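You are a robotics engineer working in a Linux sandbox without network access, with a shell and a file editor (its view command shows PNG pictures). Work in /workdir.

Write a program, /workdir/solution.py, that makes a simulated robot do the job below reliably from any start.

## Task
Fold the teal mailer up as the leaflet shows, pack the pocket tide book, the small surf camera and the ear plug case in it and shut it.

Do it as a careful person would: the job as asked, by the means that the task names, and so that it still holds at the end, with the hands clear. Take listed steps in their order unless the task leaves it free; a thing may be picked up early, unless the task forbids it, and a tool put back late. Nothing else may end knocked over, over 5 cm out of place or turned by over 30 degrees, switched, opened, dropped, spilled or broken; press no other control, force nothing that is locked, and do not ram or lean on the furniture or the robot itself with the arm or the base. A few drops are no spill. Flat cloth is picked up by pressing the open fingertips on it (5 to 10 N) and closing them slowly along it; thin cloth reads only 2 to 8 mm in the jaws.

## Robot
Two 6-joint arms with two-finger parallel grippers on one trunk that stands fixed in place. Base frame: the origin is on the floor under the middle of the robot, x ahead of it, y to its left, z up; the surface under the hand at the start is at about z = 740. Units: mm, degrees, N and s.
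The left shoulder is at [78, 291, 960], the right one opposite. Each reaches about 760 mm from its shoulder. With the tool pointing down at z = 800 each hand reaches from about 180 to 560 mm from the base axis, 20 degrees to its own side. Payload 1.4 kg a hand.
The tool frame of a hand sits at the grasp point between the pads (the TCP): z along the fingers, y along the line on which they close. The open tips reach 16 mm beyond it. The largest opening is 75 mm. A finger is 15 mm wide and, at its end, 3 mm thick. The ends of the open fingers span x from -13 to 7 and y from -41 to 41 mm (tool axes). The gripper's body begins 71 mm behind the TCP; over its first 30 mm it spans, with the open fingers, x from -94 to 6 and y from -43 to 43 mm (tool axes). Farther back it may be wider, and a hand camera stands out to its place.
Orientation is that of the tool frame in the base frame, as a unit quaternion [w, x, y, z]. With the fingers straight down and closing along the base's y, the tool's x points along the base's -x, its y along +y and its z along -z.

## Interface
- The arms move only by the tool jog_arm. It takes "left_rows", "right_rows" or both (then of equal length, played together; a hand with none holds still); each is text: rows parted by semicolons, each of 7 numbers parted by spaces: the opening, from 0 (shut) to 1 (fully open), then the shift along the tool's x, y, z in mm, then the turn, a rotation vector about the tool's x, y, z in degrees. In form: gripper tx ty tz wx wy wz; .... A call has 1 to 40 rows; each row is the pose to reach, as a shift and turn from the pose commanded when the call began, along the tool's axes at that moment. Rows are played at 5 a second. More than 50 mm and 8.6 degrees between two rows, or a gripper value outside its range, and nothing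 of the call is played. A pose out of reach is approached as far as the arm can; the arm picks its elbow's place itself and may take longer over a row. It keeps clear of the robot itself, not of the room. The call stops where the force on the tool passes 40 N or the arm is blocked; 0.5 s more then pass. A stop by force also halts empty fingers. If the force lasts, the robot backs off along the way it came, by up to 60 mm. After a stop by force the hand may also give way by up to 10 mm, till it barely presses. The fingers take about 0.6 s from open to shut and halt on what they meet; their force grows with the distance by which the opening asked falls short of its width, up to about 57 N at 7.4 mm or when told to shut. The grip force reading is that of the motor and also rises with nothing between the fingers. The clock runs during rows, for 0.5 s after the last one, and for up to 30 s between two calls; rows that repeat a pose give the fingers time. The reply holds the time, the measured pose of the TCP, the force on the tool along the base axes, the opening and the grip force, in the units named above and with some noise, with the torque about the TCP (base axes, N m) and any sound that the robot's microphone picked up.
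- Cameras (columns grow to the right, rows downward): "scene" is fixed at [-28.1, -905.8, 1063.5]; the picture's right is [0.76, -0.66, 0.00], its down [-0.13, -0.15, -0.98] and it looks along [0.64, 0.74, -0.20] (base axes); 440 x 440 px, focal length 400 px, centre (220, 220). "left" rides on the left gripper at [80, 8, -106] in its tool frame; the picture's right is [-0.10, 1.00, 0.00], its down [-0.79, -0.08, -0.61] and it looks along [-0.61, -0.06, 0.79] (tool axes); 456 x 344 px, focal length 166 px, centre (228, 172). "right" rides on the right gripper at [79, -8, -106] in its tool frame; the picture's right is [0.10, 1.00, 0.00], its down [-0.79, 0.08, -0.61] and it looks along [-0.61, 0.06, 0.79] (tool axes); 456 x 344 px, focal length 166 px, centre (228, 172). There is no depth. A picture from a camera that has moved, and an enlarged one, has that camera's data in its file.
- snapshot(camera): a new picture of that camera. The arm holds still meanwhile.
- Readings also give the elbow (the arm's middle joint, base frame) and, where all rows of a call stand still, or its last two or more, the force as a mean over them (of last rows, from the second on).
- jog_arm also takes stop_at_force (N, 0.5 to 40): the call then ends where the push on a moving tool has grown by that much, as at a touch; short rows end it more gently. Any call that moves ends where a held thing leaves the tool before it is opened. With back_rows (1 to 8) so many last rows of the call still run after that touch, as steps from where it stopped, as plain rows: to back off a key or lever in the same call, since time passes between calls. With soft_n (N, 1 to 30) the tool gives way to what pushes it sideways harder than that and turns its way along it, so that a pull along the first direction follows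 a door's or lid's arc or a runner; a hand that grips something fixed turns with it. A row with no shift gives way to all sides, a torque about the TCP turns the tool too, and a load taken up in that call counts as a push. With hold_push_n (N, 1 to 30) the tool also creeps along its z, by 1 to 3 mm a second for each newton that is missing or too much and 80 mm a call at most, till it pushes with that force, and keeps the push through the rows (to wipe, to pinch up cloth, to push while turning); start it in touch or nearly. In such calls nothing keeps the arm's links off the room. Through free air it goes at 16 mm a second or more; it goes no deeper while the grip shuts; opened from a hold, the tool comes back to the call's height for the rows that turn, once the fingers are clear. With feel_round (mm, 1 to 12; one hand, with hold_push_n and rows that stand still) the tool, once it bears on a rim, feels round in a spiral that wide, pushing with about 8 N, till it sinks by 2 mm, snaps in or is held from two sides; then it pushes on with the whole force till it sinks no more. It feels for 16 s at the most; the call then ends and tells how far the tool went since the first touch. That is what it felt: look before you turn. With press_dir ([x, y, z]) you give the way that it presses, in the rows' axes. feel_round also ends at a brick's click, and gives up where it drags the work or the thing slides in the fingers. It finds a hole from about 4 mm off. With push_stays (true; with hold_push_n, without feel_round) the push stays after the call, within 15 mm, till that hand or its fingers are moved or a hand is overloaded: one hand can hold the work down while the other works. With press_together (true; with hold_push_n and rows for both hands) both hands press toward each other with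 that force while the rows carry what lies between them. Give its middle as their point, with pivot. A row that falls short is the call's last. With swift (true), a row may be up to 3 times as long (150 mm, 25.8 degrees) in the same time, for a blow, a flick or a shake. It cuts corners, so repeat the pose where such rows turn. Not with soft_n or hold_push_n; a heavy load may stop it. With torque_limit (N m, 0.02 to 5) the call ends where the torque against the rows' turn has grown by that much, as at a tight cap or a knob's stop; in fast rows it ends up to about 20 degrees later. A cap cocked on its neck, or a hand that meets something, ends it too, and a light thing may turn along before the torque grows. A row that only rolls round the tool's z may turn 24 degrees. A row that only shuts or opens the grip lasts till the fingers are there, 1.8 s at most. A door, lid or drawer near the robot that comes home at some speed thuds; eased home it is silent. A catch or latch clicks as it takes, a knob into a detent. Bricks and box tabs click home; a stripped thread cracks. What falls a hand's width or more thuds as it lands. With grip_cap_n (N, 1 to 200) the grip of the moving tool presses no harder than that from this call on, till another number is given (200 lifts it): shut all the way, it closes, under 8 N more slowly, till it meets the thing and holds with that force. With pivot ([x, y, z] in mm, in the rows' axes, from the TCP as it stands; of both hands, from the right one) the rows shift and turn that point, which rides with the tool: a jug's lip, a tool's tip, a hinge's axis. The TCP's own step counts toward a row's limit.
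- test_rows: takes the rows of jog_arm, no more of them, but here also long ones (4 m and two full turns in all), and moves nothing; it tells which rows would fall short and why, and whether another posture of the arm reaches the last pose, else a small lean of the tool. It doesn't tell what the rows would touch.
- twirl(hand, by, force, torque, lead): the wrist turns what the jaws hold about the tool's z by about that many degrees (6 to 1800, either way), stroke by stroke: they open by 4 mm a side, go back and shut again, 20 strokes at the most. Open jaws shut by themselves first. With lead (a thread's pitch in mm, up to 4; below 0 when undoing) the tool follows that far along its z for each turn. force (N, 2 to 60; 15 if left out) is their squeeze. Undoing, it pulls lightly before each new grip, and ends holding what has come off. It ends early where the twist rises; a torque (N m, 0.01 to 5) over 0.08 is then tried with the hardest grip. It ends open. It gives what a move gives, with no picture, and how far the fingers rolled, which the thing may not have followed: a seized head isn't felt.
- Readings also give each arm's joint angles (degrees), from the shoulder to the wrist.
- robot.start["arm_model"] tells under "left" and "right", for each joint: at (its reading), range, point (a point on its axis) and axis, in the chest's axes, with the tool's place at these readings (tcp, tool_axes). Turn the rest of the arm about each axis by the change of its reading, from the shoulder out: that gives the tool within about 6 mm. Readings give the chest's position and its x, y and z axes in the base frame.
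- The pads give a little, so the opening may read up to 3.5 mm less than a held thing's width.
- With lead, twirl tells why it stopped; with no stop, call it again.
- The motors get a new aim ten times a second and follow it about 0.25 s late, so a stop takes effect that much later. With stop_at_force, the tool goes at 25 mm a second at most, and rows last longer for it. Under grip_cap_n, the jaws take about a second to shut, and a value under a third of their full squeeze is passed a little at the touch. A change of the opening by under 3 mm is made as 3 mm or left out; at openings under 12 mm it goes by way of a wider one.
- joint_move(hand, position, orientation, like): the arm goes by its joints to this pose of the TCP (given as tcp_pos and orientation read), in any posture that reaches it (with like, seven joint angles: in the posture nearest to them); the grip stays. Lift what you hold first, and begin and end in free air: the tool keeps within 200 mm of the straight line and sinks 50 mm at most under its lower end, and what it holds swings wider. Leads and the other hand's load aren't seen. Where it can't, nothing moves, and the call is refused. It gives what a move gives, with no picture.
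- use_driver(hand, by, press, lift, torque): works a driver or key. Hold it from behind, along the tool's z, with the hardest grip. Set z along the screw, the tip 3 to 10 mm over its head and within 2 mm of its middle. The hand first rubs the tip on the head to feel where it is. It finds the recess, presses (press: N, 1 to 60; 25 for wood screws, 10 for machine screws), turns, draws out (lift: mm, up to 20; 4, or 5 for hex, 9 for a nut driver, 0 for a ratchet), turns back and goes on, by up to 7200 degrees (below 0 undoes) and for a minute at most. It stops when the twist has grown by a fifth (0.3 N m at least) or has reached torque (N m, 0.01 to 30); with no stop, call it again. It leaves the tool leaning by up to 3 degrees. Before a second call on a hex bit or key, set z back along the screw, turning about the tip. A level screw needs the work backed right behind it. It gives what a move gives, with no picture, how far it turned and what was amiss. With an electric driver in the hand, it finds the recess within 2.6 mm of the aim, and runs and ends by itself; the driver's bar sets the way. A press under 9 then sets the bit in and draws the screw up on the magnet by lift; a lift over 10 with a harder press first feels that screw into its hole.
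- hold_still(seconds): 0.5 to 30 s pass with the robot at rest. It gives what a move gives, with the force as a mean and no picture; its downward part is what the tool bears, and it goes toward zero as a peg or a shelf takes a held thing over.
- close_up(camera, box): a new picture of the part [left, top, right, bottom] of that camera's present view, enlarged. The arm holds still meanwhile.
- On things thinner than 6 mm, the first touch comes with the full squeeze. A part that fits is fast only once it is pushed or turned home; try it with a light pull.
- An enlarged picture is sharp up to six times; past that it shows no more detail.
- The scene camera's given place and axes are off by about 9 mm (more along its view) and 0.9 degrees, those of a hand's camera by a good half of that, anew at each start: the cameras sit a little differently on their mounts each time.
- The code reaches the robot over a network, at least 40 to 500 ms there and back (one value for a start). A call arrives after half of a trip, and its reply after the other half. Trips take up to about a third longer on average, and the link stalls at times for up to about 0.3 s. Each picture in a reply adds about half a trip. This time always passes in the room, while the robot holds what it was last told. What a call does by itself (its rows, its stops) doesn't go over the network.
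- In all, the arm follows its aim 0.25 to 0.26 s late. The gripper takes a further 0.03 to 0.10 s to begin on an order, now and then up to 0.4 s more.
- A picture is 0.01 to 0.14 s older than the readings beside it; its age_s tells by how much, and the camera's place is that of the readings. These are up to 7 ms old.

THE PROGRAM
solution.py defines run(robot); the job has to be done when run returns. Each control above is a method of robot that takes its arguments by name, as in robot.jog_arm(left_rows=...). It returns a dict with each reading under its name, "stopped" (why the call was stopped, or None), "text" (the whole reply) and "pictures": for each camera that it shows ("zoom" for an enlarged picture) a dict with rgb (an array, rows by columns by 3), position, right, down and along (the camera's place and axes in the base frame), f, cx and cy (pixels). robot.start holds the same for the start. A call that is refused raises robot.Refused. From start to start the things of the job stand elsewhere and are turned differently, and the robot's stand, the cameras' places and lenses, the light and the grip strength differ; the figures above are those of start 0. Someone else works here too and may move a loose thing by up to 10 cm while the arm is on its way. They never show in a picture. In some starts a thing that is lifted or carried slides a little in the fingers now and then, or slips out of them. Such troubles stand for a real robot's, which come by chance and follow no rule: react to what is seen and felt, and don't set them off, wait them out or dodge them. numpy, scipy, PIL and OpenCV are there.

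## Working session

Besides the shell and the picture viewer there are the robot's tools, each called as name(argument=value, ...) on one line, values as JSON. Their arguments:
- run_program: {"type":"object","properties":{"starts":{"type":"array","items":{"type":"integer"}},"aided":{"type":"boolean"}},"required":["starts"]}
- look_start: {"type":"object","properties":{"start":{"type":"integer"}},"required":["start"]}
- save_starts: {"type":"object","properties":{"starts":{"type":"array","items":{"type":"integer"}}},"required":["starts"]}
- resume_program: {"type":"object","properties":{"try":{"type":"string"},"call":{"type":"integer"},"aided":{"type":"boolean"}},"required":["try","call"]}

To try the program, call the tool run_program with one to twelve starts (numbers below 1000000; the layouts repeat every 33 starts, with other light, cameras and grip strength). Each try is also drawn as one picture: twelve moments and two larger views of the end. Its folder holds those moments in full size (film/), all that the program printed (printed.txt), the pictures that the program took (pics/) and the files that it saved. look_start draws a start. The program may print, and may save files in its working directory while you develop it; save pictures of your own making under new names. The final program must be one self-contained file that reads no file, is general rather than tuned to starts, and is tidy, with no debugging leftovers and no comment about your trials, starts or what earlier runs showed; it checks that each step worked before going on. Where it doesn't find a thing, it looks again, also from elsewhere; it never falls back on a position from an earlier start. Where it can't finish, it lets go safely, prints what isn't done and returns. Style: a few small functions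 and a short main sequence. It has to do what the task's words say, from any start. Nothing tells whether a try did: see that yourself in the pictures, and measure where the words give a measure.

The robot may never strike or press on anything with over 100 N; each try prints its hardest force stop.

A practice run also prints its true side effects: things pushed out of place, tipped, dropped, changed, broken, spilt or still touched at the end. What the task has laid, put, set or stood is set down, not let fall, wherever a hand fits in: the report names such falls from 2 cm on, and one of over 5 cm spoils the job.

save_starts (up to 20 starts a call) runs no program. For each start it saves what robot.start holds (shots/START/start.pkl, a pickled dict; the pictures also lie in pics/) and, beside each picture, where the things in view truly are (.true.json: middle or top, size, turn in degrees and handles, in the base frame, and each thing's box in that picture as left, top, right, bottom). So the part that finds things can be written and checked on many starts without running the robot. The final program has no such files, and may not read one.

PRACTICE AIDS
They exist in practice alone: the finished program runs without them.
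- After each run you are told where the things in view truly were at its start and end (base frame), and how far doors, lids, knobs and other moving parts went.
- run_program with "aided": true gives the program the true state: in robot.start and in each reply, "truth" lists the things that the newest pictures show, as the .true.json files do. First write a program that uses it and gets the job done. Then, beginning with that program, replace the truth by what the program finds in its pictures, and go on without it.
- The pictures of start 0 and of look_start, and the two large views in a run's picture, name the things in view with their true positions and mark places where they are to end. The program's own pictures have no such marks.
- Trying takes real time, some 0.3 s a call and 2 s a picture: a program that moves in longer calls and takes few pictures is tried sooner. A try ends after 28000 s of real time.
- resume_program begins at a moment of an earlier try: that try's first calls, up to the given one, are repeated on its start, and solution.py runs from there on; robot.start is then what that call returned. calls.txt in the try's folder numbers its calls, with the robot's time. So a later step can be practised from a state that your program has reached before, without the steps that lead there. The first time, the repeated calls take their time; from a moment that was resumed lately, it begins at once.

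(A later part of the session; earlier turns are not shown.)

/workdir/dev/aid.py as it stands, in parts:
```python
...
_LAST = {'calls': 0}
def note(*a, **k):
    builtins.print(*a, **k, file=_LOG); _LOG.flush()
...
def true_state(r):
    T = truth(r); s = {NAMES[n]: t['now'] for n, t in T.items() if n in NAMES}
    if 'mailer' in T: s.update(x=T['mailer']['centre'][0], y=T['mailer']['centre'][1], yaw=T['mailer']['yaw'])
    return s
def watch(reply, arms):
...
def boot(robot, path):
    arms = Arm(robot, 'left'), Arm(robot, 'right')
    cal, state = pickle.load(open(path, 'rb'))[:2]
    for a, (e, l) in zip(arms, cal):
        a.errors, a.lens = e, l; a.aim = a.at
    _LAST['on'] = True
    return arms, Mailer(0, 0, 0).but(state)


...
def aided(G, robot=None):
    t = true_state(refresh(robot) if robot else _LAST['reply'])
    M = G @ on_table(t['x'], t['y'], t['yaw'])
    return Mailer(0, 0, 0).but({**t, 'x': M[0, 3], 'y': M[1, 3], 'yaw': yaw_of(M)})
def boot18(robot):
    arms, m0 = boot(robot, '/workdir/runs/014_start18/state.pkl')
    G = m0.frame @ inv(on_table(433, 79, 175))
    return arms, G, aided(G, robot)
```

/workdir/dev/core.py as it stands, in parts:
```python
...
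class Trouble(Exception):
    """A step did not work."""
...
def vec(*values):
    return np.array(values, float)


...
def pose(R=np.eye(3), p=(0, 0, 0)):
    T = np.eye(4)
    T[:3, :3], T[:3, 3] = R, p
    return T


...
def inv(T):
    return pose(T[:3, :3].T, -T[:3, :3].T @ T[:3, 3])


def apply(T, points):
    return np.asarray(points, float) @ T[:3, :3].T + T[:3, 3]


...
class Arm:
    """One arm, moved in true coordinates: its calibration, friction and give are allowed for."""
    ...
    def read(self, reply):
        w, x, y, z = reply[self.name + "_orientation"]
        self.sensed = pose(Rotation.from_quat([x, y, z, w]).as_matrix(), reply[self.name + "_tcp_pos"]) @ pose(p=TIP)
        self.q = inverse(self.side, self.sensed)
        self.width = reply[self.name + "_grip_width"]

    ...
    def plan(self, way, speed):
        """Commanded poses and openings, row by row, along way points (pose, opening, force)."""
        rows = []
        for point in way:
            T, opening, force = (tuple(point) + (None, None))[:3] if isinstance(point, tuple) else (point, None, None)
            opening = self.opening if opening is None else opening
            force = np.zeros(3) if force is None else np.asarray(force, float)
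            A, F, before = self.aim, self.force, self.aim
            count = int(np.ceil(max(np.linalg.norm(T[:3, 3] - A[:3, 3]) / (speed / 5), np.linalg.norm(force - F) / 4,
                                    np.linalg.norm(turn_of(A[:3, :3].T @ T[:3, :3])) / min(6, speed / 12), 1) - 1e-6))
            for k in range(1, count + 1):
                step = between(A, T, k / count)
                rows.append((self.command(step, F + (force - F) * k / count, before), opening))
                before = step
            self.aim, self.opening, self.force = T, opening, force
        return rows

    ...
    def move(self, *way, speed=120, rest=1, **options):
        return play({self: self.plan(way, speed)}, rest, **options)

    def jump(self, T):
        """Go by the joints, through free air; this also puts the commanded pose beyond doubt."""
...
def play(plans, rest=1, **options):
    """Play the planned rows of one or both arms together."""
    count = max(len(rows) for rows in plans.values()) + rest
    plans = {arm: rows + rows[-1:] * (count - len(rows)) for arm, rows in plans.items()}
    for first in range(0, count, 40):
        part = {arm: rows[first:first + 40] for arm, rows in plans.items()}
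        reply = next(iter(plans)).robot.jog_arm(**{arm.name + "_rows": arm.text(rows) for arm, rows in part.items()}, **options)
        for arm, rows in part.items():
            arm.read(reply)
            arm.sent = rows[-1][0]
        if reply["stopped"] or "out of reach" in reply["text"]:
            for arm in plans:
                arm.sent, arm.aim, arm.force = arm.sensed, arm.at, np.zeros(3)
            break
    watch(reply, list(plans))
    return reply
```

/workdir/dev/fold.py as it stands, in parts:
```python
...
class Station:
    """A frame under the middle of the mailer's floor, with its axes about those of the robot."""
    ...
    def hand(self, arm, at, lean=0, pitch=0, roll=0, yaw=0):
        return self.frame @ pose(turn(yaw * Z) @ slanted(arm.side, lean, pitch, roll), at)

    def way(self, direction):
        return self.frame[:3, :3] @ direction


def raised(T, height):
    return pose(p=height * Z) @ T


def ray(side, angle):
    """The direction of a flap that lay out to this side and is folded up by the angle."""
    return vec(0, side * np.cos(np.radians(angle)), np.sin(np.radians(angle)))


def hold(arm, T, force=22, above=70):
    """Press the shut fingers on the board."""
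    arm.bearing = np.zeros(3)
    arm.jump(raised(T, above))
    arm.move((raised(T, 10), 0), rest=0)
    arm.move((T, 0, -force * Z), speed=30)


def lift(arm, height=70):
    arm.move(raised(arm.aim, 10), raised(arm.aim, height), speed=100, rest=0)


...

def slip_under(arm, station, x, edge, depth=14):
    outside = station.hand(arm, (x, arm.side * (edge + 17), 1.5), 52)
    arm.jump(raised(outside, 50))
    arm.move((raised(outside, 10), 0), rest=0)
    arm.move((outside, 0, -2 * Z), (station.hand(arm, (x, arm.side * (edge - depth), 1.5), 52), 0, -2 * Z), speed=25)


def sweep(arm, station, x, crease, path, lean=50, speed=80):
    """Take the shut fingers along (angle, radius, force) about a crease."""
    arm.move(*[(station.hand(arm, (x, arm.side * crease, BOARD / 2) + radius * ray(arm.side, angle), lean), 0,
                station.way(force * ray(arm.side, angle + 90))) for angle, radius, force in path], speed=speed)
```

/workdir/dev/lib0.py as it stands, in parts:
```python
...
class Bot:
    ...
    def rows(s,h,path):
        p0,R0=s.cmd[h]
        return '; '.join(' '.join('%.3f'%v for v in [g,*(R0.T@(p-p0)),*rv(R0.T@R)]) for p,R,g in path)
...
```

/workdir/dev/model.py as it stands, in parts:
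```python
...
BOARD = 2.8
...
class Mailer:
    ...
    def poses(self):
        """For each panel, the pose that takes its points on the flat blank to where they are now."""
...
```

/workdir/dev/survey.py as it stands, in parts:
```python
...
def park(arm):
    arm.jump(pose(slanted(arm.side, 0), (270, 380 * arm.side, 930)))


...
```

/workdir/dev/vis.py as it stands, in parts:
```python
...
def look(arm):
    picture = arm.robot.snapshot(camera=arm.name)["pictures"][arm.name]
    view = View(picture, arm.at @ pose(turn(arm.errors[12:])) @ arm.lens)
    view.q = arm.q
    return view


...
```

```bash
cd /workdir; cat runs/024*/log.txt | cut -c1-200
```

```text
t2 l[270.3 383.3 929. ] e[ 0.3  3.3 -1. ] F[1. 1. 2.] w75 M(433 79 175 t0) 
t4 r[ 272.1 -379.7  929.7] e[ 2.1  0.3 -0.3] F[ 2. -0.  1.] w75 M(433 79 175 t0) 
pry front
t6 r[442.6 106.6 813.9] e[-6.6  1.2 -0.1] F[-5. -3.  1.] w75 M(433 79 175 t0) 
t7 r[446.8 105.8 751.4] e[-2.4  0.4 -2.6] F[-6. -2.  3.] w0 M(433 79 175 t0) 
t9 r[443.2 101.7 740.1] e[-6.  -3.7 -3.9] F[-5. -4. 26.] w0 M(433 79 175 t0) 
t10 l[479.4 197.9 799.7] e[-1.2  2.6  3.2] F[-6.  0.  1.] w75 M(433 79 175 t0) 
t12 l[478.5 197.8 753.6] e[-2.1  2.5 -1. ] F[-0.  0.  1.] w30 M(433 79 175 t0) 
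t14 l[475.9 183.8 747.8] e[-4.1 -2.6  1.2] F[-0. 15.  7.] w31 M(433 79 175 t0) 
t16 l[477.7 183.4 752.2] e[0. 0. 0.] F[2. 0. 0.] w30 M(433 77 175 t0) Ro1 |stopped in row 5 (right hand): the force on the tool passed its limit at 40 N (the readings are from after the stop); the com
t18 l[478.7 180.8 808.8] e[-1.  -1.4 -3.1] F[ 1. -0. -2.] w30 M(433 77 175 t0) Ro1
t20 r[472.9  97.9 964.3] e[ 23.7  -7.5 150.3] F[ 2. -0. -2.] w0 M(433 77 175 t0) Ro1
t22 l[479.2 181.1 878.9] e[-0.5 -1.1 -3. ] F[ 1. -0. -1.] w30 M(433 77 175 t0) Ro1
pry tuck
t23 r[ 272.1 -380.   929.3] e[ 2.1  0.  -0.7] F[ 4. -1.  1.] w0 M(433 77 175 t0) Ro1
t24 l[ 430.4 -113.   822.5] e[-4.  -6.9  8.5] F[-6.  2.  1.] w30 M(433 77 175 t0) Ro1
t26 l[ 432.3 -104.9  750.9] e[-2.   1.2 -3.1] F[2. 0. 1.] w0 M(433 77 175 t0) Ro1
t28 l[ 430.8 -101.7  740.3] e[-3.5  4.4 -3.7] F[-2.  3. 25.] w0 M(433 77 175 t0) Ro1
t29 r[ 424.  -192.   798.6] e[-4.5 -2.5  2.1] F[-5.  0.  0.] w0 M(433 77 175 t0) Ro1
t30 r[ 426.2 -192.1  753. ] e[-2.2 -2.7 -1.5] F[-1.  0.  2.] w30 M(433 77 175 t0) Ro1
t33 r[ 427.4 -178.7  747.5] e[-1.7  1.8  1. ] F[ -4. -15.   6.] w31 M(433 77 175 t0) Ro1
t36 r[ 432.1 -105.8  795.8] e[ 1.7 55.9  6.9] F[ 1.  0. -2.] w30 M(433 78 175 t0) Ro1
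t38 r[ 429.7 -176.8  807.6] e[0.5 1.5 0.1] F[-3.  1. -2.] w30 M(433 78 175 t0) Ro1
back
t40 l[ 433.7 -105.7  813.2] e[-0.7  0.4 -0.8] F[ 2. -1. -2.] w0 M(433 77 175 t0) Ro1
t41 l[453.2 112.  805.4] e[ 3.7  2.6 -8.6] F[ 5.  0. -1.] w0 M(433 77 175 t0) Ro1
t43 l[448.2 111.7 753. ] e[-1.3  2.3 -1. ] F[-3.  0.  2.] w0 M(433 77 175 t0) Ro1
t45 l[449.9 114.8 740.1] e[ 0.3  5.4 -3.9] F[-2.  2. 25.] w0 M(433 77 175 t0) Ro1
t46 r[ 430.5 -211.8  796.1] e[ 3.7 -1.   4.6] F[ 2. -1.  1.] w30 M(433 77 175 t0) Ro1
t47 r[ 426.2 -211.5  750. ] e[-0.7 -0.7 -1.5] F[-5.  2.  3.] w0 M(433 77 175 t0) Ro1
t50 r[ 431.6 -198.2  742.1] e[  2.5 -18.3   0.6] F[ 1. -9.  4.] w0 M(433 77 175 t0) Ro1
t54 r[ 433.4 -123.6  876.6] e[0.5 2.5 3.5] F[ 0.  0. -1.] w0 M(433 77 175 t0) Ro1
t58 r[440.4   0.4 938.9] e[-1.2  4.5  0.6] F[-2. -1. -0.] w0 M(433 77 175 t0) Ro1
t61 r[439.9  36.7 802.7] e[-3.7 10.9  6.5] F[-3. -2.  1.] w0 M(433 77 175 t0) Ro1
t63 r[440.9  71.  765.6] e[ -5.7   3.7 -12.6] F[-2. -3. -0.] w0 M(433 77 175 t0) Ro1
t64 r[446.6  76.7 745.5] e[-0.8 -2.  -8.8] F[ 0. -0.  4.] w0 M(433 77 175 t0) Ro1
t65 r[451.3  81.1 744.5] e[ 3.8  0.9 -1.2] F[-3. -1.  5.] w0 M(433 77 175 t0) Ro1
t68 r[441.4   3.9 784.4] e[-0.8 -0.7 -2.1] F[ 3.  1. -1.] w0 M(433 77 175 t0) Ro1
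```

```bash
cd /workdir; grep -v '^t.* r\[' runs/019*/log.txt | cut -c1-120 | sed 's/M(.*t0)//' | awk 'NR>2' | head -70; grep -h 'stopped in' runs/024*/calls.txt | head -2; sed -n 1,3p runs/024*/printed.txt
```

```text
t15 l[428.1 188.2 743.2] e[-2.  -0.7  1. ] F[-1. 10.  6.] w30  
t16 l[428.3 188.  745.9] e[-1.8 -0.8 -0.7] F[ 2.  8. -2.] w30  fr1
t18 l[428.2 187.8 749.1] e[-1.8 -0.6 -1.9] F[ 1.  9. -3.] w30  fr4
t18 l[428.4 187.4 752.2] e[-1.6 -0.2 -3.1] F[ 0.  9. -3.] w30  fr7
t20 l[421.2 146.  760.4] e[ -8.7 -40.5   0.8] F[-1. -0. -1.] w30  
t21 l[429.3 205.8 764.7] e[-2.1 -1.9 -0.9] F[ 2. -1. -1.] w30  
lean 30 push 8
t26 l[427.2 191.2 750.6] e[-2.9  0.3  1.7] F[-0.  9.  5.] w30  
t27 l[427.1 190.4 754.8] e[-3.1 -0.4  1.5] F[ 3.  9. -4.] w30  fr1
t28 l[426.9 189.8 757. ] e[-3.2 -0.5 -0.7] F[ 3.  9. -4.] w30  fr3
t29 l[427.  189.8 759.4] e[-3.1  0.2 -2.6] F[-0.  9. -2.] w30  fr5
t30 l[426.7 189.2 762.2] e[-3.3  0.7 -4.1] F[ 1. 10. -3.] w30  fr8
t31 l[427.3 188.6 765.3] e[-2.6  1.5 -5.2] F[ 2. 11. -3.] w30  fr11
t32 l[427.3 187.8 768.4] e[-2.5  2.2 -6.2] F[ 2. 10. -5.] w30  fr14
t34 l[426.9 187.1 770.3] e[-2.7  3.5 -8.1] F[-1. 10. -3.] w30  fr16
t35 l[421.3 146.3 789.9] e[ -8.2 -35.1   7.6] F[ 1. -1. -2.] w30  
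t36 l[431.8 198.3 792.8] e[ 1.  -1.8 -1.2] F[ 0. -0. -2.] w30  
lean 15 push 5
t41 l[425.1 190.8 745.8] e[-5.   1.4  0.5] F[-0.  6.  7.] w30  
t42 l[425.4 190.5 747.5] e[-4.6  1.2 -2.2] F[ 1.  6. -2.] w30  fr1
t43 l[425.6 189.9 754.2] e[-4.4  1.   0.2] F[ 6.  5. -5.] w30  fr6
t44 l[425.5 189.6 756.6] e[-4.4  1.5 -1.8] F[ 0.  6. -2.] w30  fr8
t45 l[427.9 161.4 770.4] e[ -2.  -25.6   7.8] F[ 0.  0. -1.] w30  fr2
t47 l[435.4 206.  770. ] e[ 4.  -2.1  1.3] F[ 3. -0. -2.] w30  fr2
lean 15 push 14
t52 l[427.8 187.6 746.5] e[-2.3 -2.9  1.3] F[-4. 15.  7.] w31  fr1
t53 l[427.9 187.4 748.2] e[-2.1 -2.9 -1.5] F[ 2. 14. -2.] w31  fr2
t54 l[428.5 187.3 751.5] e[-1.5 -2.6 -2.6] F[ 3. 14. -2.] w31  fr5
t55 l[428.4 186.8 754.4] e[-1.6 -2.3 -4. ] F[ 2. 14. -3.] w31  fr8
t56 l[428.1 186.4 757.4] e[-1.8 -1.6 -5.3] F[ 1. 14. -3.] w31  fr10
t57 l[428.2 185.9 759.6] e[-1.6 -0.8 -7.2] F[ 1. 14. -2.] w31  fr12
t58 l[428.1 185.  762.7] e[-1.6 -0.  -8.2] F[-1. 14. -2.] w31  fr16
t59 l[428.  184.5 764.9] e[ -1.6   1.4 -10. ] F[ 2. 15. -3.] w31  fr17
t60 l[427.8 183.8 766.1] e[ -1.6   2.9 -12.5] F[ 1. 15. -2.] w31  fr19
t62 l[427.9 182.9 768.7] e[ -1.4   4.5 -13.7] F[ 2. 14. -1.] w31  fr22
t62 l[427.9 182.1 770.6] e[ -1.1   6.3 -15.2] F[ 1. 13. -1.] w31  fr24
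t64 l[427.7 181.2 772.9] e[ -1.1   8.3 -16.2] F[ 1. 14. -1.] w31  fr26
t65 l[427.7 180.1 774.7] e[ -0.9  10.5 -17.4] F[ 0. 12.  0.] w31  fr28
t66 l[431.6 186.  808.4] e[ 1.9  1.6 -0.1] F[ 0.  0. -1.] w30  fr11
t77 l[431.6 186.  808.4] e[ 1.9  1.6 -0.1] F[-0. -1. -1.] w30  fr11
t88 l[431.6 186.  808.4] e[ 1.9  1.6 -0.1] F[ 0. -0. -1.] w30  fr11
```

```bash
cd /workdir/dev
python3 - <<'E'
s=open('core.py').read()
s=s.replace("""        for arm, rows in part.items():
            arm.read(reply)
            arm.sent = rows[-1][0]
        if reply["stopped"] or "out of reach" in reply["text"]:
            for arm in plans:
                arm.sent, arm.aim, arm.force = arm.sensed, arm.at, np.zeros(3)
            break
""","""        for arm, rows in part.items():
            arm.sent = rows[-1][0]
        for arm in (arm, arm.other):
            arm.read(reply)
        if reply["stopped"] or "out of reach" in reply["text"]:
            for arm in (arm, arm.other):
                arm.sent, arm.aim, arm.force = arm.sensed, arm.at, np.zeros(3)
            raise Trouble(f"a move was stopped: {reply['stopped'] or 'out of reach'}") from watch(reply, list(plans))
""")
s+='''def both_arms(robot):
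    left, right = Arm(robot, "left"), Arm(robot, "right")
    left.other, right.other = right, left
    return left, right


'''
open('core.py','w').write(s)
s=open('aid.py').read()
s=s.replace("arms = Arm(robot, 'left'), Arm(robot, 'right')","arms = both_arms(robot)").replace("l[:160]","l[:400]")
open('aid.py','w').write(s)
E
cat > e16.py <<'E'
def trial(arm, station, x, crease, length, name, lean, push, down, top):
    side, opening = arm.side, 30
    arm.bearing = vec(0, side * opening / 2, 0)
    def pad(a, radius, lean=lean):
        return station.hand(arm, (x, side * crease, BOARD / 2) + radius * ray(side, a), lean) @ pose(p=-arm.bearing)
    start = pad(0, length + 9)
    _LAST['on'] = False
    arm.move((raised(start, 25), opening), (raised(start, 8), opening), rest=0)
    arm.move((start, opening, -down * Z), (pad(0, length), opening, -down * Z),
             (pad(0, length), opening, station.way(-down * Z - push * ray(side, 0))), speed=30)
    log = []
    best = 0
    for a in range(3, 60, 3):
        r = arm.move((pad(a, length), opening, station.way(-push * ray(side, a) + min(1 + a / 4, 6) * ray(side, a + 90))), speed=30)
        now = true_state(r)[name]
        log.append('%.0f(%.0f)' % (now, abs(r[arm.name + '_wrist_force'][1])))
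        if now < best - 1 or (a > 8 and now < 1) or now > top: break
        best = max(best, now)
    arm.move((pad(a, length + 25), opening), speed=60)
    note(name, 'lean', lean, 'push', push, 'down', down, ' '.join(log), 'rest', true_state(_LAST['reply'])[name])
    arm.bearing = np.zeros(3)
    return true_state(_LAST['reply'])[name]
def run(robot):
    (L, R), G, m = boot18(robot)
    for a in (L, R): park(a)
    S = Station(m)
    hold(L, S.hand(L, (0, -190, 4), 45), 18)
    R.jump(S.hand(R, (0, -290, 60), 20))
    for lean, push, down in ((5, 6, 4), (5, 6, 12), (12, 6, 4), (12, 6, 12), (20, 6, 4), (20, 6, 12), (30, 6, 4), (30, 6, 12), (40, 6, 4), (40, 6, 12), (50, 6, 4), (50, 6, 12), (58, 6, 4), (58, 6, 12)):
        if trial(R, Station(aided(G)), 0, 221.7, 57, 'tuck', lean, push, down, 16) > 3: break
E
./mk.sh core.py model.py vis.py survey.py aid.py fold.py e16.py
```

```text
(no output)
```

resume_program(try="014_start18", call=1, aided=true)

```text
start 18: the program ran to its end; ended at 174 s after 134 calls; force stops 0; side effects: lost mailer lid is still touched; picture: runs/025_start18/film.png
truly, at the start (base frame, mm): teal mailer middle [433.0, 79.0, 741.0], turned 175.0 degrees; pocket tide book middle [633.0, 312.0, 748.0], turned 135.0 degrees; teal mailer inside top [432.0, 75.0, 743.0], turned 175.0 degrees; small surf camera middle [420.0, -291.0, 752.0], turned 172.0 degrees; ear plug case middle [297.0, 305.0, 749.0], turned -176.0 degrees; teal mailer right back ear middle [315.0, 4.0, 741.0], turned to 0.0 degrees (shut 90.0, open 0.0); teal mailer right lid wing middle [316.0, -82.0, 741.0], turned to 0.0 degrees (shut 90.0, open 0.0); teal mailer right wall top middle [276.0, 92.0, 741.0], turned to -0.0 degrees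 (shut 90.0, open 0.0); teal mailer right inner wall middle [242.0, 95.0, 741.0], turned to -0.0 degrees (shut 90.0, open 0.0); teal mailer right outer wall middle [311.0, 89.0, 741.0], turned to -0.0 degrees (shut 90.0, open 0.0); teal mailer right front ear middle [329.0, 172.0, 741.0], turned to -0.0 degrees (shut 90.0, open 0.0); teal mailer back wall middle [426.0, -7.0, 741.0], turned to -0.0 degrees (shut 90.0, open 0.0); teal mailer lid middle [418.0, -90.0, 741.0], turned to -0.0 degrees (shut 90.0, open 0.0); teal mailer front wall middle [440.0, 164.0, 741.0], turned to 0.0 degrees (shut 90.0, open 0.0); teal mailer tuck flap middle [412.0, -170.0, 741.0], turned to -0.0 degrees (shut 90.0, open 0.0); teal mailer left lid wing middle [521.0, -99.0, 741.0], turned to 0.0 degrees (shut 90.0, open 0.0)
truly, at the end (base frame, mm): teal mailer middle [434.0, 80.0, 742.0], turned 175.0 degrees; pocket tide book middle [633.0, 312.0, 748.0], turned 135.0 degrees; teal mailer inside top [433.0, 76.0, 743.0], turned 175.0 degrees; small surf camera middle [420.0, -260.0, 752.0], turned 171.0 degrees; ear plug case middle [297.0, 305.0, 749.0], turned -176.0 degrees; teal mailer lid middle [419.0, -89.0, 741.0], turned to -0.0 degrees (shut 90.0, open 0.0); teal mailer tuck flap middle [413.0, -169.0, 742.0], turned to 1.1 degrees (shut 90.0, open 0.0); teal mailer back wall middle [426.0, -6.0, 741.0], turned to -0.0 degrees (shut 90.0, open 0.0); teal mailer left lid wing middle [522.0, -98.0, 742.0], turned to 0.1 degrees (shut 90.0, open 0.0); teal mailer right lid wing middle [317.0, -81.0, 742.0], turned to 0.1 degrees (shut 90.0, open 0.0); teal mailer left back ear middle [537.0, -14.0, 742.0], turned to 0.1 degrees (shut 90.0, open 0.0); teal mailer right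 back ear middle [316.0, 5.0, 742.0], turned to 0.1 degrees (shut 90.0, open 0.0); teal mailer left outer wall middle [556.0, 69.0, 741.0], turned to 0.0 degrees (shut 90.0, open 0.0); teal mailer right outer wall middle [311.0, 90.0, 742.0], turned to -0.0 degrees (shut 90.0, open 0.0); teal mailer left wall top middle [590.0, 66.0, 741.0], turned to -0.0 degrees (shut 90.0, open 0.0); teal mailer right wall top middle [277.0, 93.0, 742.0], turned to 0.0 degrees (shut 90.0, open 0.0)
truly, parts that move: teal mailer right back ear turns from 90 (shut) to 0 (open) degrees: 0 at the start, 0 to 0.1 on the way, 0.1 at the end; teal mailer right lid wing turns from 90 (shut) to 0 (open) degrees: 0 at the start, 0 to 0.1 on the way, 0.1 at the end; teal mailer right wall top turns from 90 (shut) to 0 (open) degrees: -0 at the start, -0 to -0 on the way, 0 at the end; teal mailer right inner wall turns from 90 (shut) to 0 (open) degrees: -0 at the start, -0 to -0 on the way, -0 at the end; teal mailer right outer wall turns from 90 (shut) to 0 (open) degrees: -0 at the start, -0 to -0 on the way, -0 at the end; teal mailer right front ear turns from 90 (shut) to 0 (open) degrees: -0 at the start, -0 to -0 on the way, -0 at the end; teal mailer back wall turns from 90 (shut) to 0 (open) degrees: -0 at the start, -0 to -0 on the way, -0 at the end; teal mailer lid turns from 90 (shut) to 0 (open) degrees: -0 at the start, -0 to -0 on the way, -0 at the end
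```

```bash
cd /workdir; cat runs/025*/log.txt | cut -c1-200
```

```text
t3 l[269.2 382.6 929.3] e[-0.8  2.6 -0.7] F[-0.  1.  0.] w75 M(433 79 175 t0) 
t4 r[ 271.6 -379.6  929.9] e[ 1.6  0.4 -0.1] F[ 3. -0.  1.] w75 M(433 79 175 t0) 
t6 l[ 431.3 -106.2  816.4] e[-3.1 -2.1  2.4] F[-6.  3.  2.] w75 M(433 79 175 t0) 
t7 l[ 430.3 -102.8  750.4] e[-4.   1.3 -3.6] F[ 2. -1.  0.] w0 M(433 79 175 t0) 
t9 l[ 430.6 -100.3  741.8] e[-3.7  3.8 -2.2] F[-2.  1. 22.] w0 M(433 79 175 t0) 
t10 r[ 422.  -206.1  801.2] e[-5.2 -2.3  1.2] F[-1. -0.  1.] w75 M(433 79 175 t0) 
tuck lean 5 push 6 down 4 2(7) 7(6) 11(7) 12(7) 0(0) rest 0.1
tuck lean 5 push 6 down 12 1(6) 7(6) 9(7) 0(1) rest 0.1
tuck lean 12 push 6 down 4 1(7) 7(7) 10(8) 13(7) 0(1) rest 0.1
tuck lean 12 push 6 down 12 1(8) 6(7) 10(8) 14(8) 0(1) rest 0.1
tuck lean 20 push 6 down 4 1(7) 7(7) 1(0) rest 0.9
tuck lean 20 push 6 down 12 0(7) 6(6) 1(0) rest 1.0
tuck lean 30 push 6 down 4 1(6) 5(7) 1(0) rest 0.9
tuck lean 30 push 6 down 12 1(7) 5(8) 9(7) 1(0) rest 0.8
tuck lean 40 push 6 down 4 0(0) 0(1) 0(1) rest 0.1
tuck lean 40 push 6 down 12 1(8) 0(0) 0(0) rest 0.2
tuck lean 50 push 6 down 4 0(0) 0(0) 0(1) rest 0.2
tuck lean 50 push 6 down 12 0(9) 5(9) 8(10) 10(9) 13(10) 16(10) rest 1.1
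tuck lean 58 push 6 down 4 1(1) 1(1) 1(1) 1(1) 1(2) 1(2) 1(1) 1(2) 1(2) 1(2) 1(2) 1(0) 1(0) 1(2) 1(2) 1(1) 1(1) 1(2) 1(1) rest 1.0
tuck lean 58 push 6 down 12 1(0) 1(1) 1(1) 1(2) 1(1) 1(1) 1(2) 1(2) 1(0) 1(1) 1(2) 1(1) 1(2) 1(1) 1(0) 1(2) 1(3) 1(1) 1(1) rest 1.1
```

```bash
cd /workdir/dev
cat > e16.py <<'E'
def trial(arm, station, x, crease, length, name, lean, push, down, top, pitch=0, yaw=0, opening=30):
    side = arm.side
    arm.bearing = vec(0, side * opening / 2, 0)
    def pad(a, radius, lean=lean):
        return station.hand(arm, (x, side * crease, BOARD / 2) + radius * ray(side, a), lean, pitch, 0, yaw) @ pose(p=-arm.bearing)
    start = pad(0, length + 9)
    _LAST['on'] = False
    arm.move((raised(start, 25), opening), (raised(start, 8), opening), rest=0)
    arm.move((start, opening, -down * Z), (pad(0, length), opening, -down * Z),
             (pad(0, length), opening, station.way(-down * Z - push * ray(side, 0))), speed=30)
    log = []
    best = 0
    for a in range(2, 60, 2):
        r = arm.move((pad(a, length), opening, station.way(-push * ray(side, a) + min(1 + a / 4, 6) * ray(side, a + 90))), speed=30, rest=0)
        now = true_state(r)[name]
        log.append('%.0f(%.0f)' % (now, abs(r[arm.name + '_wrist_force'][1])))
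        if now < best - 1 or (a > 8 and now < 1.5) or now > top: break
        best = max(best, now)
    arm.move((pad(a, length + 25), opening), speed=60)
    note(name, 'lean', lean, 'pitch', pitch, 'yaw', yaw, 'w', opening, ' '.join(log[-3:]), 'rest', true_state(_LAST['reply'])[name])
    arm.bearing = np.zeros(3)
    return true_state(_LAST['reply'])[name]
def run(robot):
    (L, R), G, m = boot18(robot)
    _LAST['on'] = False
    for a in (L, R): park(a)
    S = Station(m)
    cases = [(0, 0, 0, 30), (4, 0, 0, 30), (8, 0, 0, 30), (12, 0, 0, 30), (16, 0, 0, 30), (24, 0, 0, 30), (10, 6, 0, 30), (10, -6, 0, 30), (10, 0, 8, 30), (10, 0, -8, 30), (10, 6, 8, 30), (10, 6, -8, 30), (10, -6, 8, 30), (10, -6, -8, 30), (10, 0, 0, 60), (20, 0, 0, 0), (30, 0, 0, 0)]
    hold(R, S.hand(R, (0, 20, 4), 50), 16)
    L.jump(S.hand(L, (25, 140, 60), 20))
    for lean, pitch, yaw, w in cases:
        if trial(L, Station(aided(G)), 25, 54, 63, 'front', lean, 5, 8, 15, pitch, yaw, w) > 4: break
    lift(L); lift(R); park(R)
    hold(L, S.hand(L, (0, -190, 4), 45), 16)
    R.jump(S.hand(R, (0, -290, 60), 20))
    for lean, pitch, yaw, w in cases:
        if trial(R, Station(aided(G)), 0, 221.7, 57, 'tuck', lean, 5, 8, 15, pitch, yaw, w) > 4: break
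E
./mk.sh core.py model.py vis.py survey.py aid.py fold.py e16.py
```

```text
(no output)
```

resume_program(try="014_start18", call=1, aided=true)

```text
start 18: the program crashed; ended at 95 s after 82 calls; force stops 1, the hardest at 40 N; side effects: none; picture: runs/026_start18/film.png
truly, at the start (base frame, mm): teal mailer middle [433.0, 79.0, 741.0], turned 175.0 degrees; pocket tide book middle [633.0, 312.0, 748.0], turned 135.0 degrees; teal mailer inside top [432.0, 75.0, 743.0], turned 175.0 degrees; small surf camera middle [420.0, -291.0, 752.0], turned 172.0 degrees; ear plug case middle [297.0, 305.0, 749.0], turned -176.0 degrees; teal mailer right back ear middle [315.0, 4.0, 741.0], turned to 0.0 degrees (shut 90.0, open 0.0); teal mailer right lid wing middle [316.0, -82.0, 741.0], turned to 0.0 degrees (shut 90.0, open 0.0); teal mailer right wall top middle [276.0, 92.0, 741.0], turned to -0.0 degrees (shut 90.0, open 0.0); teal mailer right inner wall middle [242.0, 95.0, 741.0], turned to -0.0 degrees (shut 90.0, open 0.0); teal mailer right outer wall middle [311.0, 89.0, 741.0], turned to -0.0 degrees (shut 90.0, open 0.0); teal mailer right front ear middle [329.0, 172.0, 741.0], turned to -0.0 degrees (shut 90.0, open 0.0); teal mailer back wall middle [426.0, -7.0, 741.0], turned to -0.0 degrees (shut 90.0, open 0.0); teal mailer lid middle [418.0, -90.0, 741.0], turned to -0.0 degrees (shut 90.0, open 0.0); teal mailer front wall middle [440.0, 164.0, 741.0], turned to 0.0 degrees (shut 90.0, open 0.0); teal mailer tuck flap middle [412.0, -170.0, 741.0], turned to -0.0 degrees (shut 90.0, open 0.0); teal mailer left lid wing middle [521.0, -99.0, 741.0], turned to 0.0 degrees (shut 90.0, open 0.0)
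truly, at the end (base frame, mm): teal mailer middle [433.0, 79.0, 742.0], turned 175.0 degrees; pocket tide book middle [633.0, 312.0, 748.0], turned 135.0 degrees; teal mailer inside top [433.0, 75.0, 743.0], turned 175.0 degrees; small surf camera middle [420.0, -291.0, 752.0], turned 172.0 degrees; ear plug case middle [297.0, 305.0, 749.0], turned -176.0 degrees; teal mailer front wall middle [441.0, 164.0, 742.0], turned to 0.0 degrees (shut 90.0, open 0.0); teal mailer left front ear middle [552.0, 153.0, 742.0], turned to 0.0 degrees (shut 90.0, open 0.0); teal mailer back wall middle [426.0, -6.0, 742.0], turned to 0.0 degrees (shut 90.0, open 0.0); teal mailer right outer wall middle [311.0, 90.0, 742.0], turned to 0.0 degrees (shut 90.0, open 0.0); teal mailer left outer wall middle [555.0, 68.0, 742.0], turned to 0.0 degrees (shut 90.0, open 0.0); teal mailer right front ear middle [330.0, 173.0, 742.0], turned to 0.0 degrees (shut 90.0, open 0.0); teal mailer right back ear middle [315.0, 5.0, 742.0], turned to 0.0 degrees (shut 90.0, open 0.0); teal mailer left back ear middle [537.0, -14.0, 742.0], turned to 0.0 degrees (shut 90.0, open 0.0); teal mailer right wall top middle [277.0, 93.0, 742.0], turned to -0.0 degrees (shut 90.0, open 0.0); teal mailer left wall top middle [590.0, 65.0, 742.0], turned to -0.0 degrees (shut 90.0, open 0.0); teal mailer lid middle [419.0, -90.0, 742.0], turned to -0.0 degrees (shut 90.0, open 0.0)
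truly, parts that move: teal mailer right back ear turns from 90 (shut) to 0 (open) degrees: 0 at the start, 0 to 0 on the way, 0 at the end; teal mailer right lid wing turns from 90 (shut) to 0 (open) degrees: 0 at the start, 0 to 0 on the way, 0 at the end; teal mailer right wall top turns from 90 (shut) to 0 (open) degrees: -0 at the start, -0 to -0 on the way, -0 at the end; teal mailer right inner wall turns from 90 (shut) to 0 (open) degrees: -0 at the start, -0 to -0 on the way, -0 at the end; teal mailer right outer wall turns from 90 (shut) to 0 (open) degrees: -0 at the start, -0 to -0 on the way, 0 at the end; teal mailer right front ear turns from 90 (shut) to 0 (open) degrees: -0 at the start, -0 to -0 on the way, 0 at the end; teal mailer back wall turns from 90 (shut) to 0 (open) degrees: -0 at the start, -0 to -0 on the way, 0 at the end; teal mailer lid turns from 90 (shut) to 0 (open) degrees: -0 at the start, -0 to -0 on the way, -0 at the end
Traceback (most recent call last):
  File "solution.py", line 667, in run
    if trial(L, Station(aided(G)), 25, 54, 63, 'front', lean, 5, 8, 15, pitch, yaw, w) > 4: break
       ~~~~~^^^^^^^^^^^^^^^^^^^^^^^^^^^^^^^^^^^^^^^^^^^^^^^^^^^^^^^^^^^^^^^^^^^^^^^^^^
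  File "solution.py", line 644, in trial
    arm.move((start, opening, -down * Z), (pad(0, length), opening, -down * Z),
    ~~~~~~~~^^^^^^^^^^^^^^^^^^^^^^^^^^^^^^^^^^^^^^^^^^^^^^^^^^^^^^^^^^^^^^^^^^^
  File "solution.py", line 176, in move
    return play({self: self.plan(way, speed)}, rest, **options)
  File "solution.py", line 207, in play
    raise Trouble(f"a move was stopped: {reply['stopped'] or 'out of reach'}") from watch(reply, list(plans))
<run_path>.Trouble: a move was stopped: stopped in row 2 (left hand): the force on the tool passed its limit at 40 N (the readings are from after the stop); the commanded pose is now the measured one
```

```bash
cd /workdir; cat runs/026*/log.txt | cut -c1-200
```

```text
front lean 0 pitch 0 yaw 0 w 30 0(2) 0(0) 0(1) rest 0.0
front lean 4 pitch 0 yaw 0 w 30 8(6) 9(7) 0(1) rest 0.2
front lean 8 pitch 0 yaw 0 w 30 10(7) 12(7) 0(1) rest 0.1
front lean 12 pitch 0 yaw 0 w 30 6(5) 7(6) 0(1) rest 0.1
front lean 16 pitch 0 yaw 0 w 30 8(6) 10(7) 0(0) rest 0.0
front lean 24 pitch 0 yaw 0 w 30 3(5) 5(6) 0(1) rest 0.3
front lean 10 pitch 6 yaw 0 w 30 1(6) 4(5) 1(2) rest 0.6
front lean 10 pitch -6 yaw 0 w 30 9(5) 11(7) 0(1) rest 0.0
```

```bash
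cd /workdir
cd dev
python3 - <<'E'
s=open('core.py').read()
s=s.replace("""            count = int(np.ceil(max(np.linalg.norm(T[:3, 3] - A[:3, 3]) / (speed / 5), np.linalg.norm(force - F) / 4,
""","""            travel = np.linalg.norm(T[:3, 3] - A[:3, 3] + (force - F) * (2, 2, 1.2))
            count = int(np.ceil(max(travel / (speed / 5),
""")
open('core.py','w').write(s)
s=open('fold.py').read()
a=s.index('def hold('); b=s.index('def slip_under(')
s=s[:a]+'''def touch(arm, T, force, opening=0, above=60):
    """Come down on the board or the table, gently, and press on it."""
    arm.jump(raised(T, above))
    arm.move((raised(T, 10), opening), rest=0)
    play({arm: arm.plan([(T, opening, -2 * Z)], 18) + arm.plan([(T, opening, -force * Z)], 40)})


def lift(arm, height=70):
    arm.move(raised(arm.aim, 10), raised(arm.aim, height), speed=100, rest=0)


def pry(arm, station, x, crease, length, angle=48, push=17):
    """Push one pad against a flat flap's edge and take it up by friction, so that it stays a little raised."""
    side, opening, holder = arm.side, 30, arm.other
    held, force = holder.aim, holder.force
    arm.bearing = vec(0, side * opening / 2, 0)
    for lean, pitch in ((9, -2), (12, -5), (6, 0), (10, 3), (14, -2), (7, -6)):
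        def pad(a, radius):
            at = (x, side * crease, BOARD / 2) + radius * ray(side, a)
            return station.hand(arm, at, lean, pitch) @ pose(p=-arm.bearing)

        touch(arm, pad(0, length + 9), 5, opening, 40)
        arm.move((pad(0, length), opening, station.way(-5 * Z - 4 * ray(side, 0))), speed=25, rest=0)
        play({arm: arm.plan([(pad(0, length), opening, station.way(-5 * Z - push * ray(side, 0)))], 40),
              holder: holder.plan([(held, 0, force + station.way(7 * ray(side, 0)))], 22)})
        arm.move(*[(pad(a, length), opening, station.way(-push * ray(side, a) + (1 + a / 10) * ray(side, a + 90)))
                   for a in range(4, angle + 1, 4)], speed=40)
        radius = np.linalg.norm((apply(inv(station.frame) @ arm.at, arm.bearing) - (x, side * crease, 0))[1:])
        note('radius', radius)
        play({arm: arm.plan([(pad(angle, length + 25), opening)], 80), holder: holder.plan([(held, 0, force)], 30)})
        if radius > length - 10:
            break
    arm.bearing = np.zeros(3)


def slip_under(arm, station, x, edge, depth=14):
    touch(arm, station.hand(arm, (x, arm.side * (edge + 17), 1.5), 50), 2)
    arm.move((station.hand(arm, (x, arm.side * (edge - depth), 1.5), 50), 0, -2 * Z), speed=30)


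'''+s[s.index('def sweep('):]
open('fold.py','w').write(s)
E
cat > e15.py <<'E'
def run(robot):
    (L, R), G, m = boot18(robot)
    for a in (L, R): park(a)
    S = Station(m)
    note('pry front')
    touch(R, S.hand(R, (25, 5, 4), 50), 18)
    pry(L, S, 25, 54, 63)
    S = Station(aided(G))
    slip_under(L, S, 25, 117)
    sweep(L, S, 25, 54, [(a, 50, 4) for a in range(10, 61, 10)] + [(20, 90, 0)])
    lift(R); lift(L); park(R)
    note('rock')
    S = Station(aided(G))
    touch(L, S.hand(L, (25, 54 + 40, 4), 20), 8, above=80)
    slip_under(R, S, 0, 279, 20)
    sweep(R, S, 0, 54, [(a, 205, 0.5) for a in range(5, 21, 5)])
    note('back')
    lift(L)
    S = Station(aided(G))
    touch(L, S.hand(L, (0, 25, 4), 55), 18)
    for path in ([(a, 205, 1.5) for a in range(25, 41, 5)], [(a, 200, 1.5) for a in range(45, 81, 5)], [(80, 150, 2), (80, 100, 3), (85, 55, 4)],
                 [(a, 52, 5) for a in range(95, 140, 10)], [(a, 50, 5) for a in (145, 155, 165)], [(175, 50, 5)], [(a, 52, 0) for a in (150, 120, 90, 60)]):
        sweep(R, S, 0, 54, path)
    look(L); look(R)
E
./mk.sh core.py model.py vis.py survey.py aid.py fold.py e15.py
```

```text
(no output)
```

resume_program(try="014_start18", call=1, aided=true)

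```text
start 18: the program crashed; ended at 23 s after 13 calls; force stops 0; side effects: none; picture: runs/027_start18/film.png
truly, at the start (base frame, mm): teal mailer middle [433.0, 79.0, 741.0], turned 175.0 degrees; pocket tide book middle [633.0, 312.0, 748.0], turned 135.0 degrees; teal mailer inside top [432.0, 75.0, 743.0], turned 175.0 degrees; small surf camera middle [420.0, -291.0, 752.0], turned 172.0 degrees; ear plug case middle [297.0, 305.0, 749.0], turned -176.0 degrees; teal mailer right back ear middle [315.0, 4.0, 741.0], turned to 0.0 degrees (shut 90.0, open 0.0); teal mailer right lid wing middle [316.0, -82.0, 741.0], turned to 0.0 degrees (shut 90.0, open 0.0); teal mailer right wall top middle [276.0, 92.0, 741.0], turned to -0.0 degrees (shut 90.0, open 0.0); teal mailer right inner wall middle [242.0, 95.0, 741.0], turned to -0.0 degrees (shut 90.0, open 0.0); teal mailer right outer wall middle [311.0, 89.0, 741.0], turned to -0.0 degrees (shut 90.0, open 0.0); teal mailer right front ear middle [329.0, 172.0, 741.0], turned to -0.0 degrees (shut 90.0, open 0.0); teal mailer back wall middle [426.0, -7.0, 741.0], turned to -0.0 degrees (shut 90.0, open 0.0); teal mailer lid middle [418.0, -90.0, 741.0], turned to -0.0 degrees (shut 90.0, open 0.0); teal mailer front wall middle [440.0, 164.0, 741.0], turned to 0.0 degrees (shut 90.0, open 0.0); teal mailer tuck flap middle [412.0, -170.0, 741.0], turned to -0.0 degrees (shut 90.0, open 0.0); teal mailer left lid wing middle [521.0, -99.0, 741.0], turned to 0.0 degrees (shut 90.0, open 0.0)
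truly, at the end (base frame, mm): teal mailer middle [432.0, 65.0, 742.0], turned 175.0 degrees; pocket tide book middle [633.0, 312.0, 748.0], turned 135.0 degrees; teal mailer inside top [432.0, 61.0, 743.0], turned 175.0 degrees; small surf camera middle [420.0, -291.0, 752.0], turned 172.0 degrees; ear plug case middle [297.0, 305.0, 749.0], turned -176.0 degrees; teal mailer front wall middle [440.0, 149.0, 742.0], turned to 0.0 degrees (shut 90.0, open 0.0); teal mailer left outer wall middle [554.0, 54.0, 742.0], turned to 0.8 degrees (shut 90.0, open 0.0); teal mailer left front ear middle [551.0, 139.0, 742.0], turned to 0.6 degrees (shut 90.0, open 0.0); teal mailer back wall middle [425.0, -21.0, 742.0], turned to 0.0 degrees (shut 90.0, open 0.0); teal mailer left wall top middle [589.0, 51.0, 742.0], turned to 0.0 degrees (shut 90.0, open 0.0); teal mailer left back ear middle [536.0, -29.0, 742.0], turned to 0.3 degrees (shut 90.0, open 0.0); teal mailer right outer wall middle [310.0, 75.0, 742.0], turned to 0.4 degrees (shut 90.0, open 0.0); teal mailer right front ear middle [329.0, 158.0, 742.0], turned to 0.7 degrees (shut 90.0, open 0.0); teal mailer left inner wall middle [623.0, 48.0, 743.0], turned to -0.0 degrees (shut 90.0, open 0.0); teal mailer right back ear middle [314.0, -9.0, 742.0], turned to 0.5 degrees (shut 90.0, open 0.0); teal mailer right wall top middle [276.0, 78.0, 742.0], turned to -0.1 degrees (shut 90.0, open 0.0)
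truly, parts that move: teal mailer right back ear turns from 90 (shut) to 0 (open) degrees: 0 at the start, 0 to 0.5 on the way, 0.5 at the end; teal mailer right lid wing turns from 90 (shut) to 0 (open) degrees: 0 at the start, 0 to 0 on the way, 0 at the end; teal mailer right wall top turns from 90 (shut) to 0 (open) degrees: -0 at the start, -0.1 to -0 on the way, -0.1 at the end; teal mailer right inner wall turns from 90 (shut) to 0 (open) degrees: -0 at the start, -0 to -0 on the way, -0 at the end; teal mailer right outer wall turns from 90 (shut) to 0 (open) degrees: -0 at the start, -0 to 0.4 on the way, 0.4 at the end; teal mailer right front ear turns from 90 (shut) to 0 (open) degrees: -0 at the start, -0 to 0.7 on the way, 0.7 at the end; teal mailer back wall turns from 90 (shut) to 0 (open) degrees: -0 at the start, -0 to -0 on the way, 0 at the end; teal mailer lid turns from 90 (shut) to 0 (open) degrees: -0 at the start, -0 to -0 on the way, -0 at the end
Traceback (most recent call last):
  File "solution.py", line 645, in run
    pry(L, S, 25, 54, 63)
    ~~~^^^^^^^^^^^^^^^^^^
  File "solution.py", line 622, in pry
    play({arm: arm.plan([(pad(angle, length + 25), opening)], 80), holder: holder.plan([(held, 0, force)], 30)})
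    ~~~~^^^^^^^^^^^^^^^^^^^^^^^^^^^^^^^^^^^^^^^^^^^^^^^^^^^^^^^^^^^^^^^^^^^^^^^^^^^^^^^^^^^^^^^^^^^^^^^^^^^^^^^^
  File "solution.py", line 208, in play
    raise Trouble(f"a move was stopped: {reply['stopped'] or 'out of reach'}") from watch(reply, list(plans))
<run_path>.Trouble: a move was stopped: stopped in row 5 (right hand): the arm was blocked; the commanded pose is now the measured one
```

```bash
cd /workdir; cat runs/027*/log.txt | cut -c1-200
```

```text
t2 l[270.2 383.1 929.3] e[ 0.2  3.1 -0.7] F[3. 1. 1.] w75 M(433 79 175 t0) 
t4 r[ 272.  -379.6  929.7] e[ 2.   0.4 -0.3] F[3. 1. 2.] w75 M(433 79 175 t0) 
pry front
t6 r[468.5  90.  805.5] e[-4.6  1.3  1.5] F[-6. -3.  1.] w75 M(433 79 175 t0) 
t7 r[469.4  88.8 750.6] e[-3.6  0.1 -3.4] F[-4. -2.  3.] w0 M(433 79 175 t0) 
t9 r[472.   87.6 741.5] e[-1.1 -1.  -2.5] F[-4. -2. 20.] w0 M(433 79 175 t0) 
t11 l[478.5 197.4 787.1] e[-2.   2.8  3.4] F[-6.  2.  0.] w75 M(433 79 175 t0) 
t12 l[479.  196.1 754.1] e[-1.6  1.5  0.3] F[-1.  0.  1.] w30 M(433 79 175 t0) 
t14 l[478.7 196.2 743.7] e[-1.9  1.6 -0.1] F[0. 0. 7.] w30 M(433 79 175 t0) 
t16 l[478.5 188.1 744.3] e[-1.5  2.5  0.5] F[-4.  6.  7.] w30 M(433 79 175 t0) 
t17 l[478.  180.9 745. ] e[-1.9 -4.7  1.2] F[-3. 17.  7.] w31 r[470.5  93.  742.5] e[-2.5  4.3 -1.5] F[-3. -7. 18.] w0 M(433 79 175 t0) 
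t21 l[469.5  87.  782.8] e[ -8.9 -77.8  -7.8] F[ 0.  3. -1.] w30 M(432 65 175 t0) Lo1 Lfe1 Rfe1
radius 52.32176728811795
t23 l[482.2 177.9 809.8] e[0. 0. 0.] F[-1.  1.  1.] w30 r[474.9  98.  751.1] e[0. 0. 0.] F[2. 1. 0.] w0 M(432 65 175 t0) Lo1 Lfe1 Rfe1 |stopped in row 5 (right hand): the arm was blocked; the commande
```

```bash
cd /workdir/dev
cat > e16.py <<'E'
def trial(arm, station, x, edge, hinge, lean0, lean1, pitch1, yaw1, pivot, push=5, rise=14, opening=30):
    side = arm.side
    arm.bearing = vec(pivot, side * opening / 2, 0)
    def pad(y, z, lean, pitch=0, yaw=0):
        return station.hand(arm, (x, side * y, z), lean, pitch, 0, side * yaw) @ pose(p=-arm.bearing)
    def height():
        m = aided(G0[0]); P = m.poses()
        t = true_state(_LAST['reply'])
        return sum(t[n] * w for n, w in hinge) / 57.3
    def radial():
        return side * apply(inv(station.frame) @ arm.at, arm.bearing)[1] - edge
    start = pad(edge + 9, 1, lean0)
    F = station.way(-push * side * Y)
    arm.move((raised(start, 30), opening), (raised(start, 8), opening), rest=0)
    arm.move((start, opening, -5 * Z), (pad(edge, 1, lean0), opening, -5 * Z + F), speed=20)
    r0 = radial()
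    arm.move((pad(edge, rise, lean0), opening, F + 0.5 * Z), speed=30)
    h1, r1 = height(), radial()
    log = []
    for k in (0.33, 0.66, 1):
        arm.move((pad(edge, rise, lean0 + (lean1 - lean0) * k, pitch1 * k, yaw1 * k), opening, F + 0.5 * Z), speed=60)
        log.append('h%.0f r%.0f' % (height(), radial()))
    arm.move((pad(edge + 25, rise + 5, lean1, pitch1, yaw1), opening), speed=80)
    note(arm.name, 'lean', lean0, lean1, 'pitch', pitch1, 'yaw', yaw1, 'pivot', pivot, ': r0 %.0f h%.0f r%.0f |' % (r0, h1, r1), ' | '.join(log), 'rest %.0f' % height())
    arm.bearing = np.zeros(3)
G0 = []
def run(robot):
    (L, R), G, m = boot18(robot); G0.append(G)
    _LAST['on'] = False
    for a in (L, R): park(a)
    S = Station(m)
    cases = [(10, 45, 0, 0, 0), (10, 45, 25, 0, -4), (10, 45, -25, 0, 4), (10, 45, 25, 15, -4), (10, 45, 25, -15, -4), (10, 45, -25, 15, 4), (10, 45, -25, -15, 4), (10, 10, 25, 0, -4), (10, 10, -25, 0, 4)]
    touch(R, S.hand(R, (0, -70, 4), 45), 14)
    L.jump(S.hand(L, (25, 140, 60), 20))
    for c in cases: trial(L, Station(aided(G)), 25, 117, (('back', 171), ('front', 63)), *c)
    lift(L); lift(R); park(R)
    touch(L, S.hand(L, (0, 0, 4), 45), 14)
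    R.jump(S.hand(R, (0, -290, 60), 20))
    for c in cases: trial(R, Station(aided(G)), 0, 279, (('back', 225), ('lid', 162), ('tuck', 57)), *c)
E
./mk.sh core.py model.py vis.py survey.py aid.py fold.py e16.py
```

```text
(no output)
```

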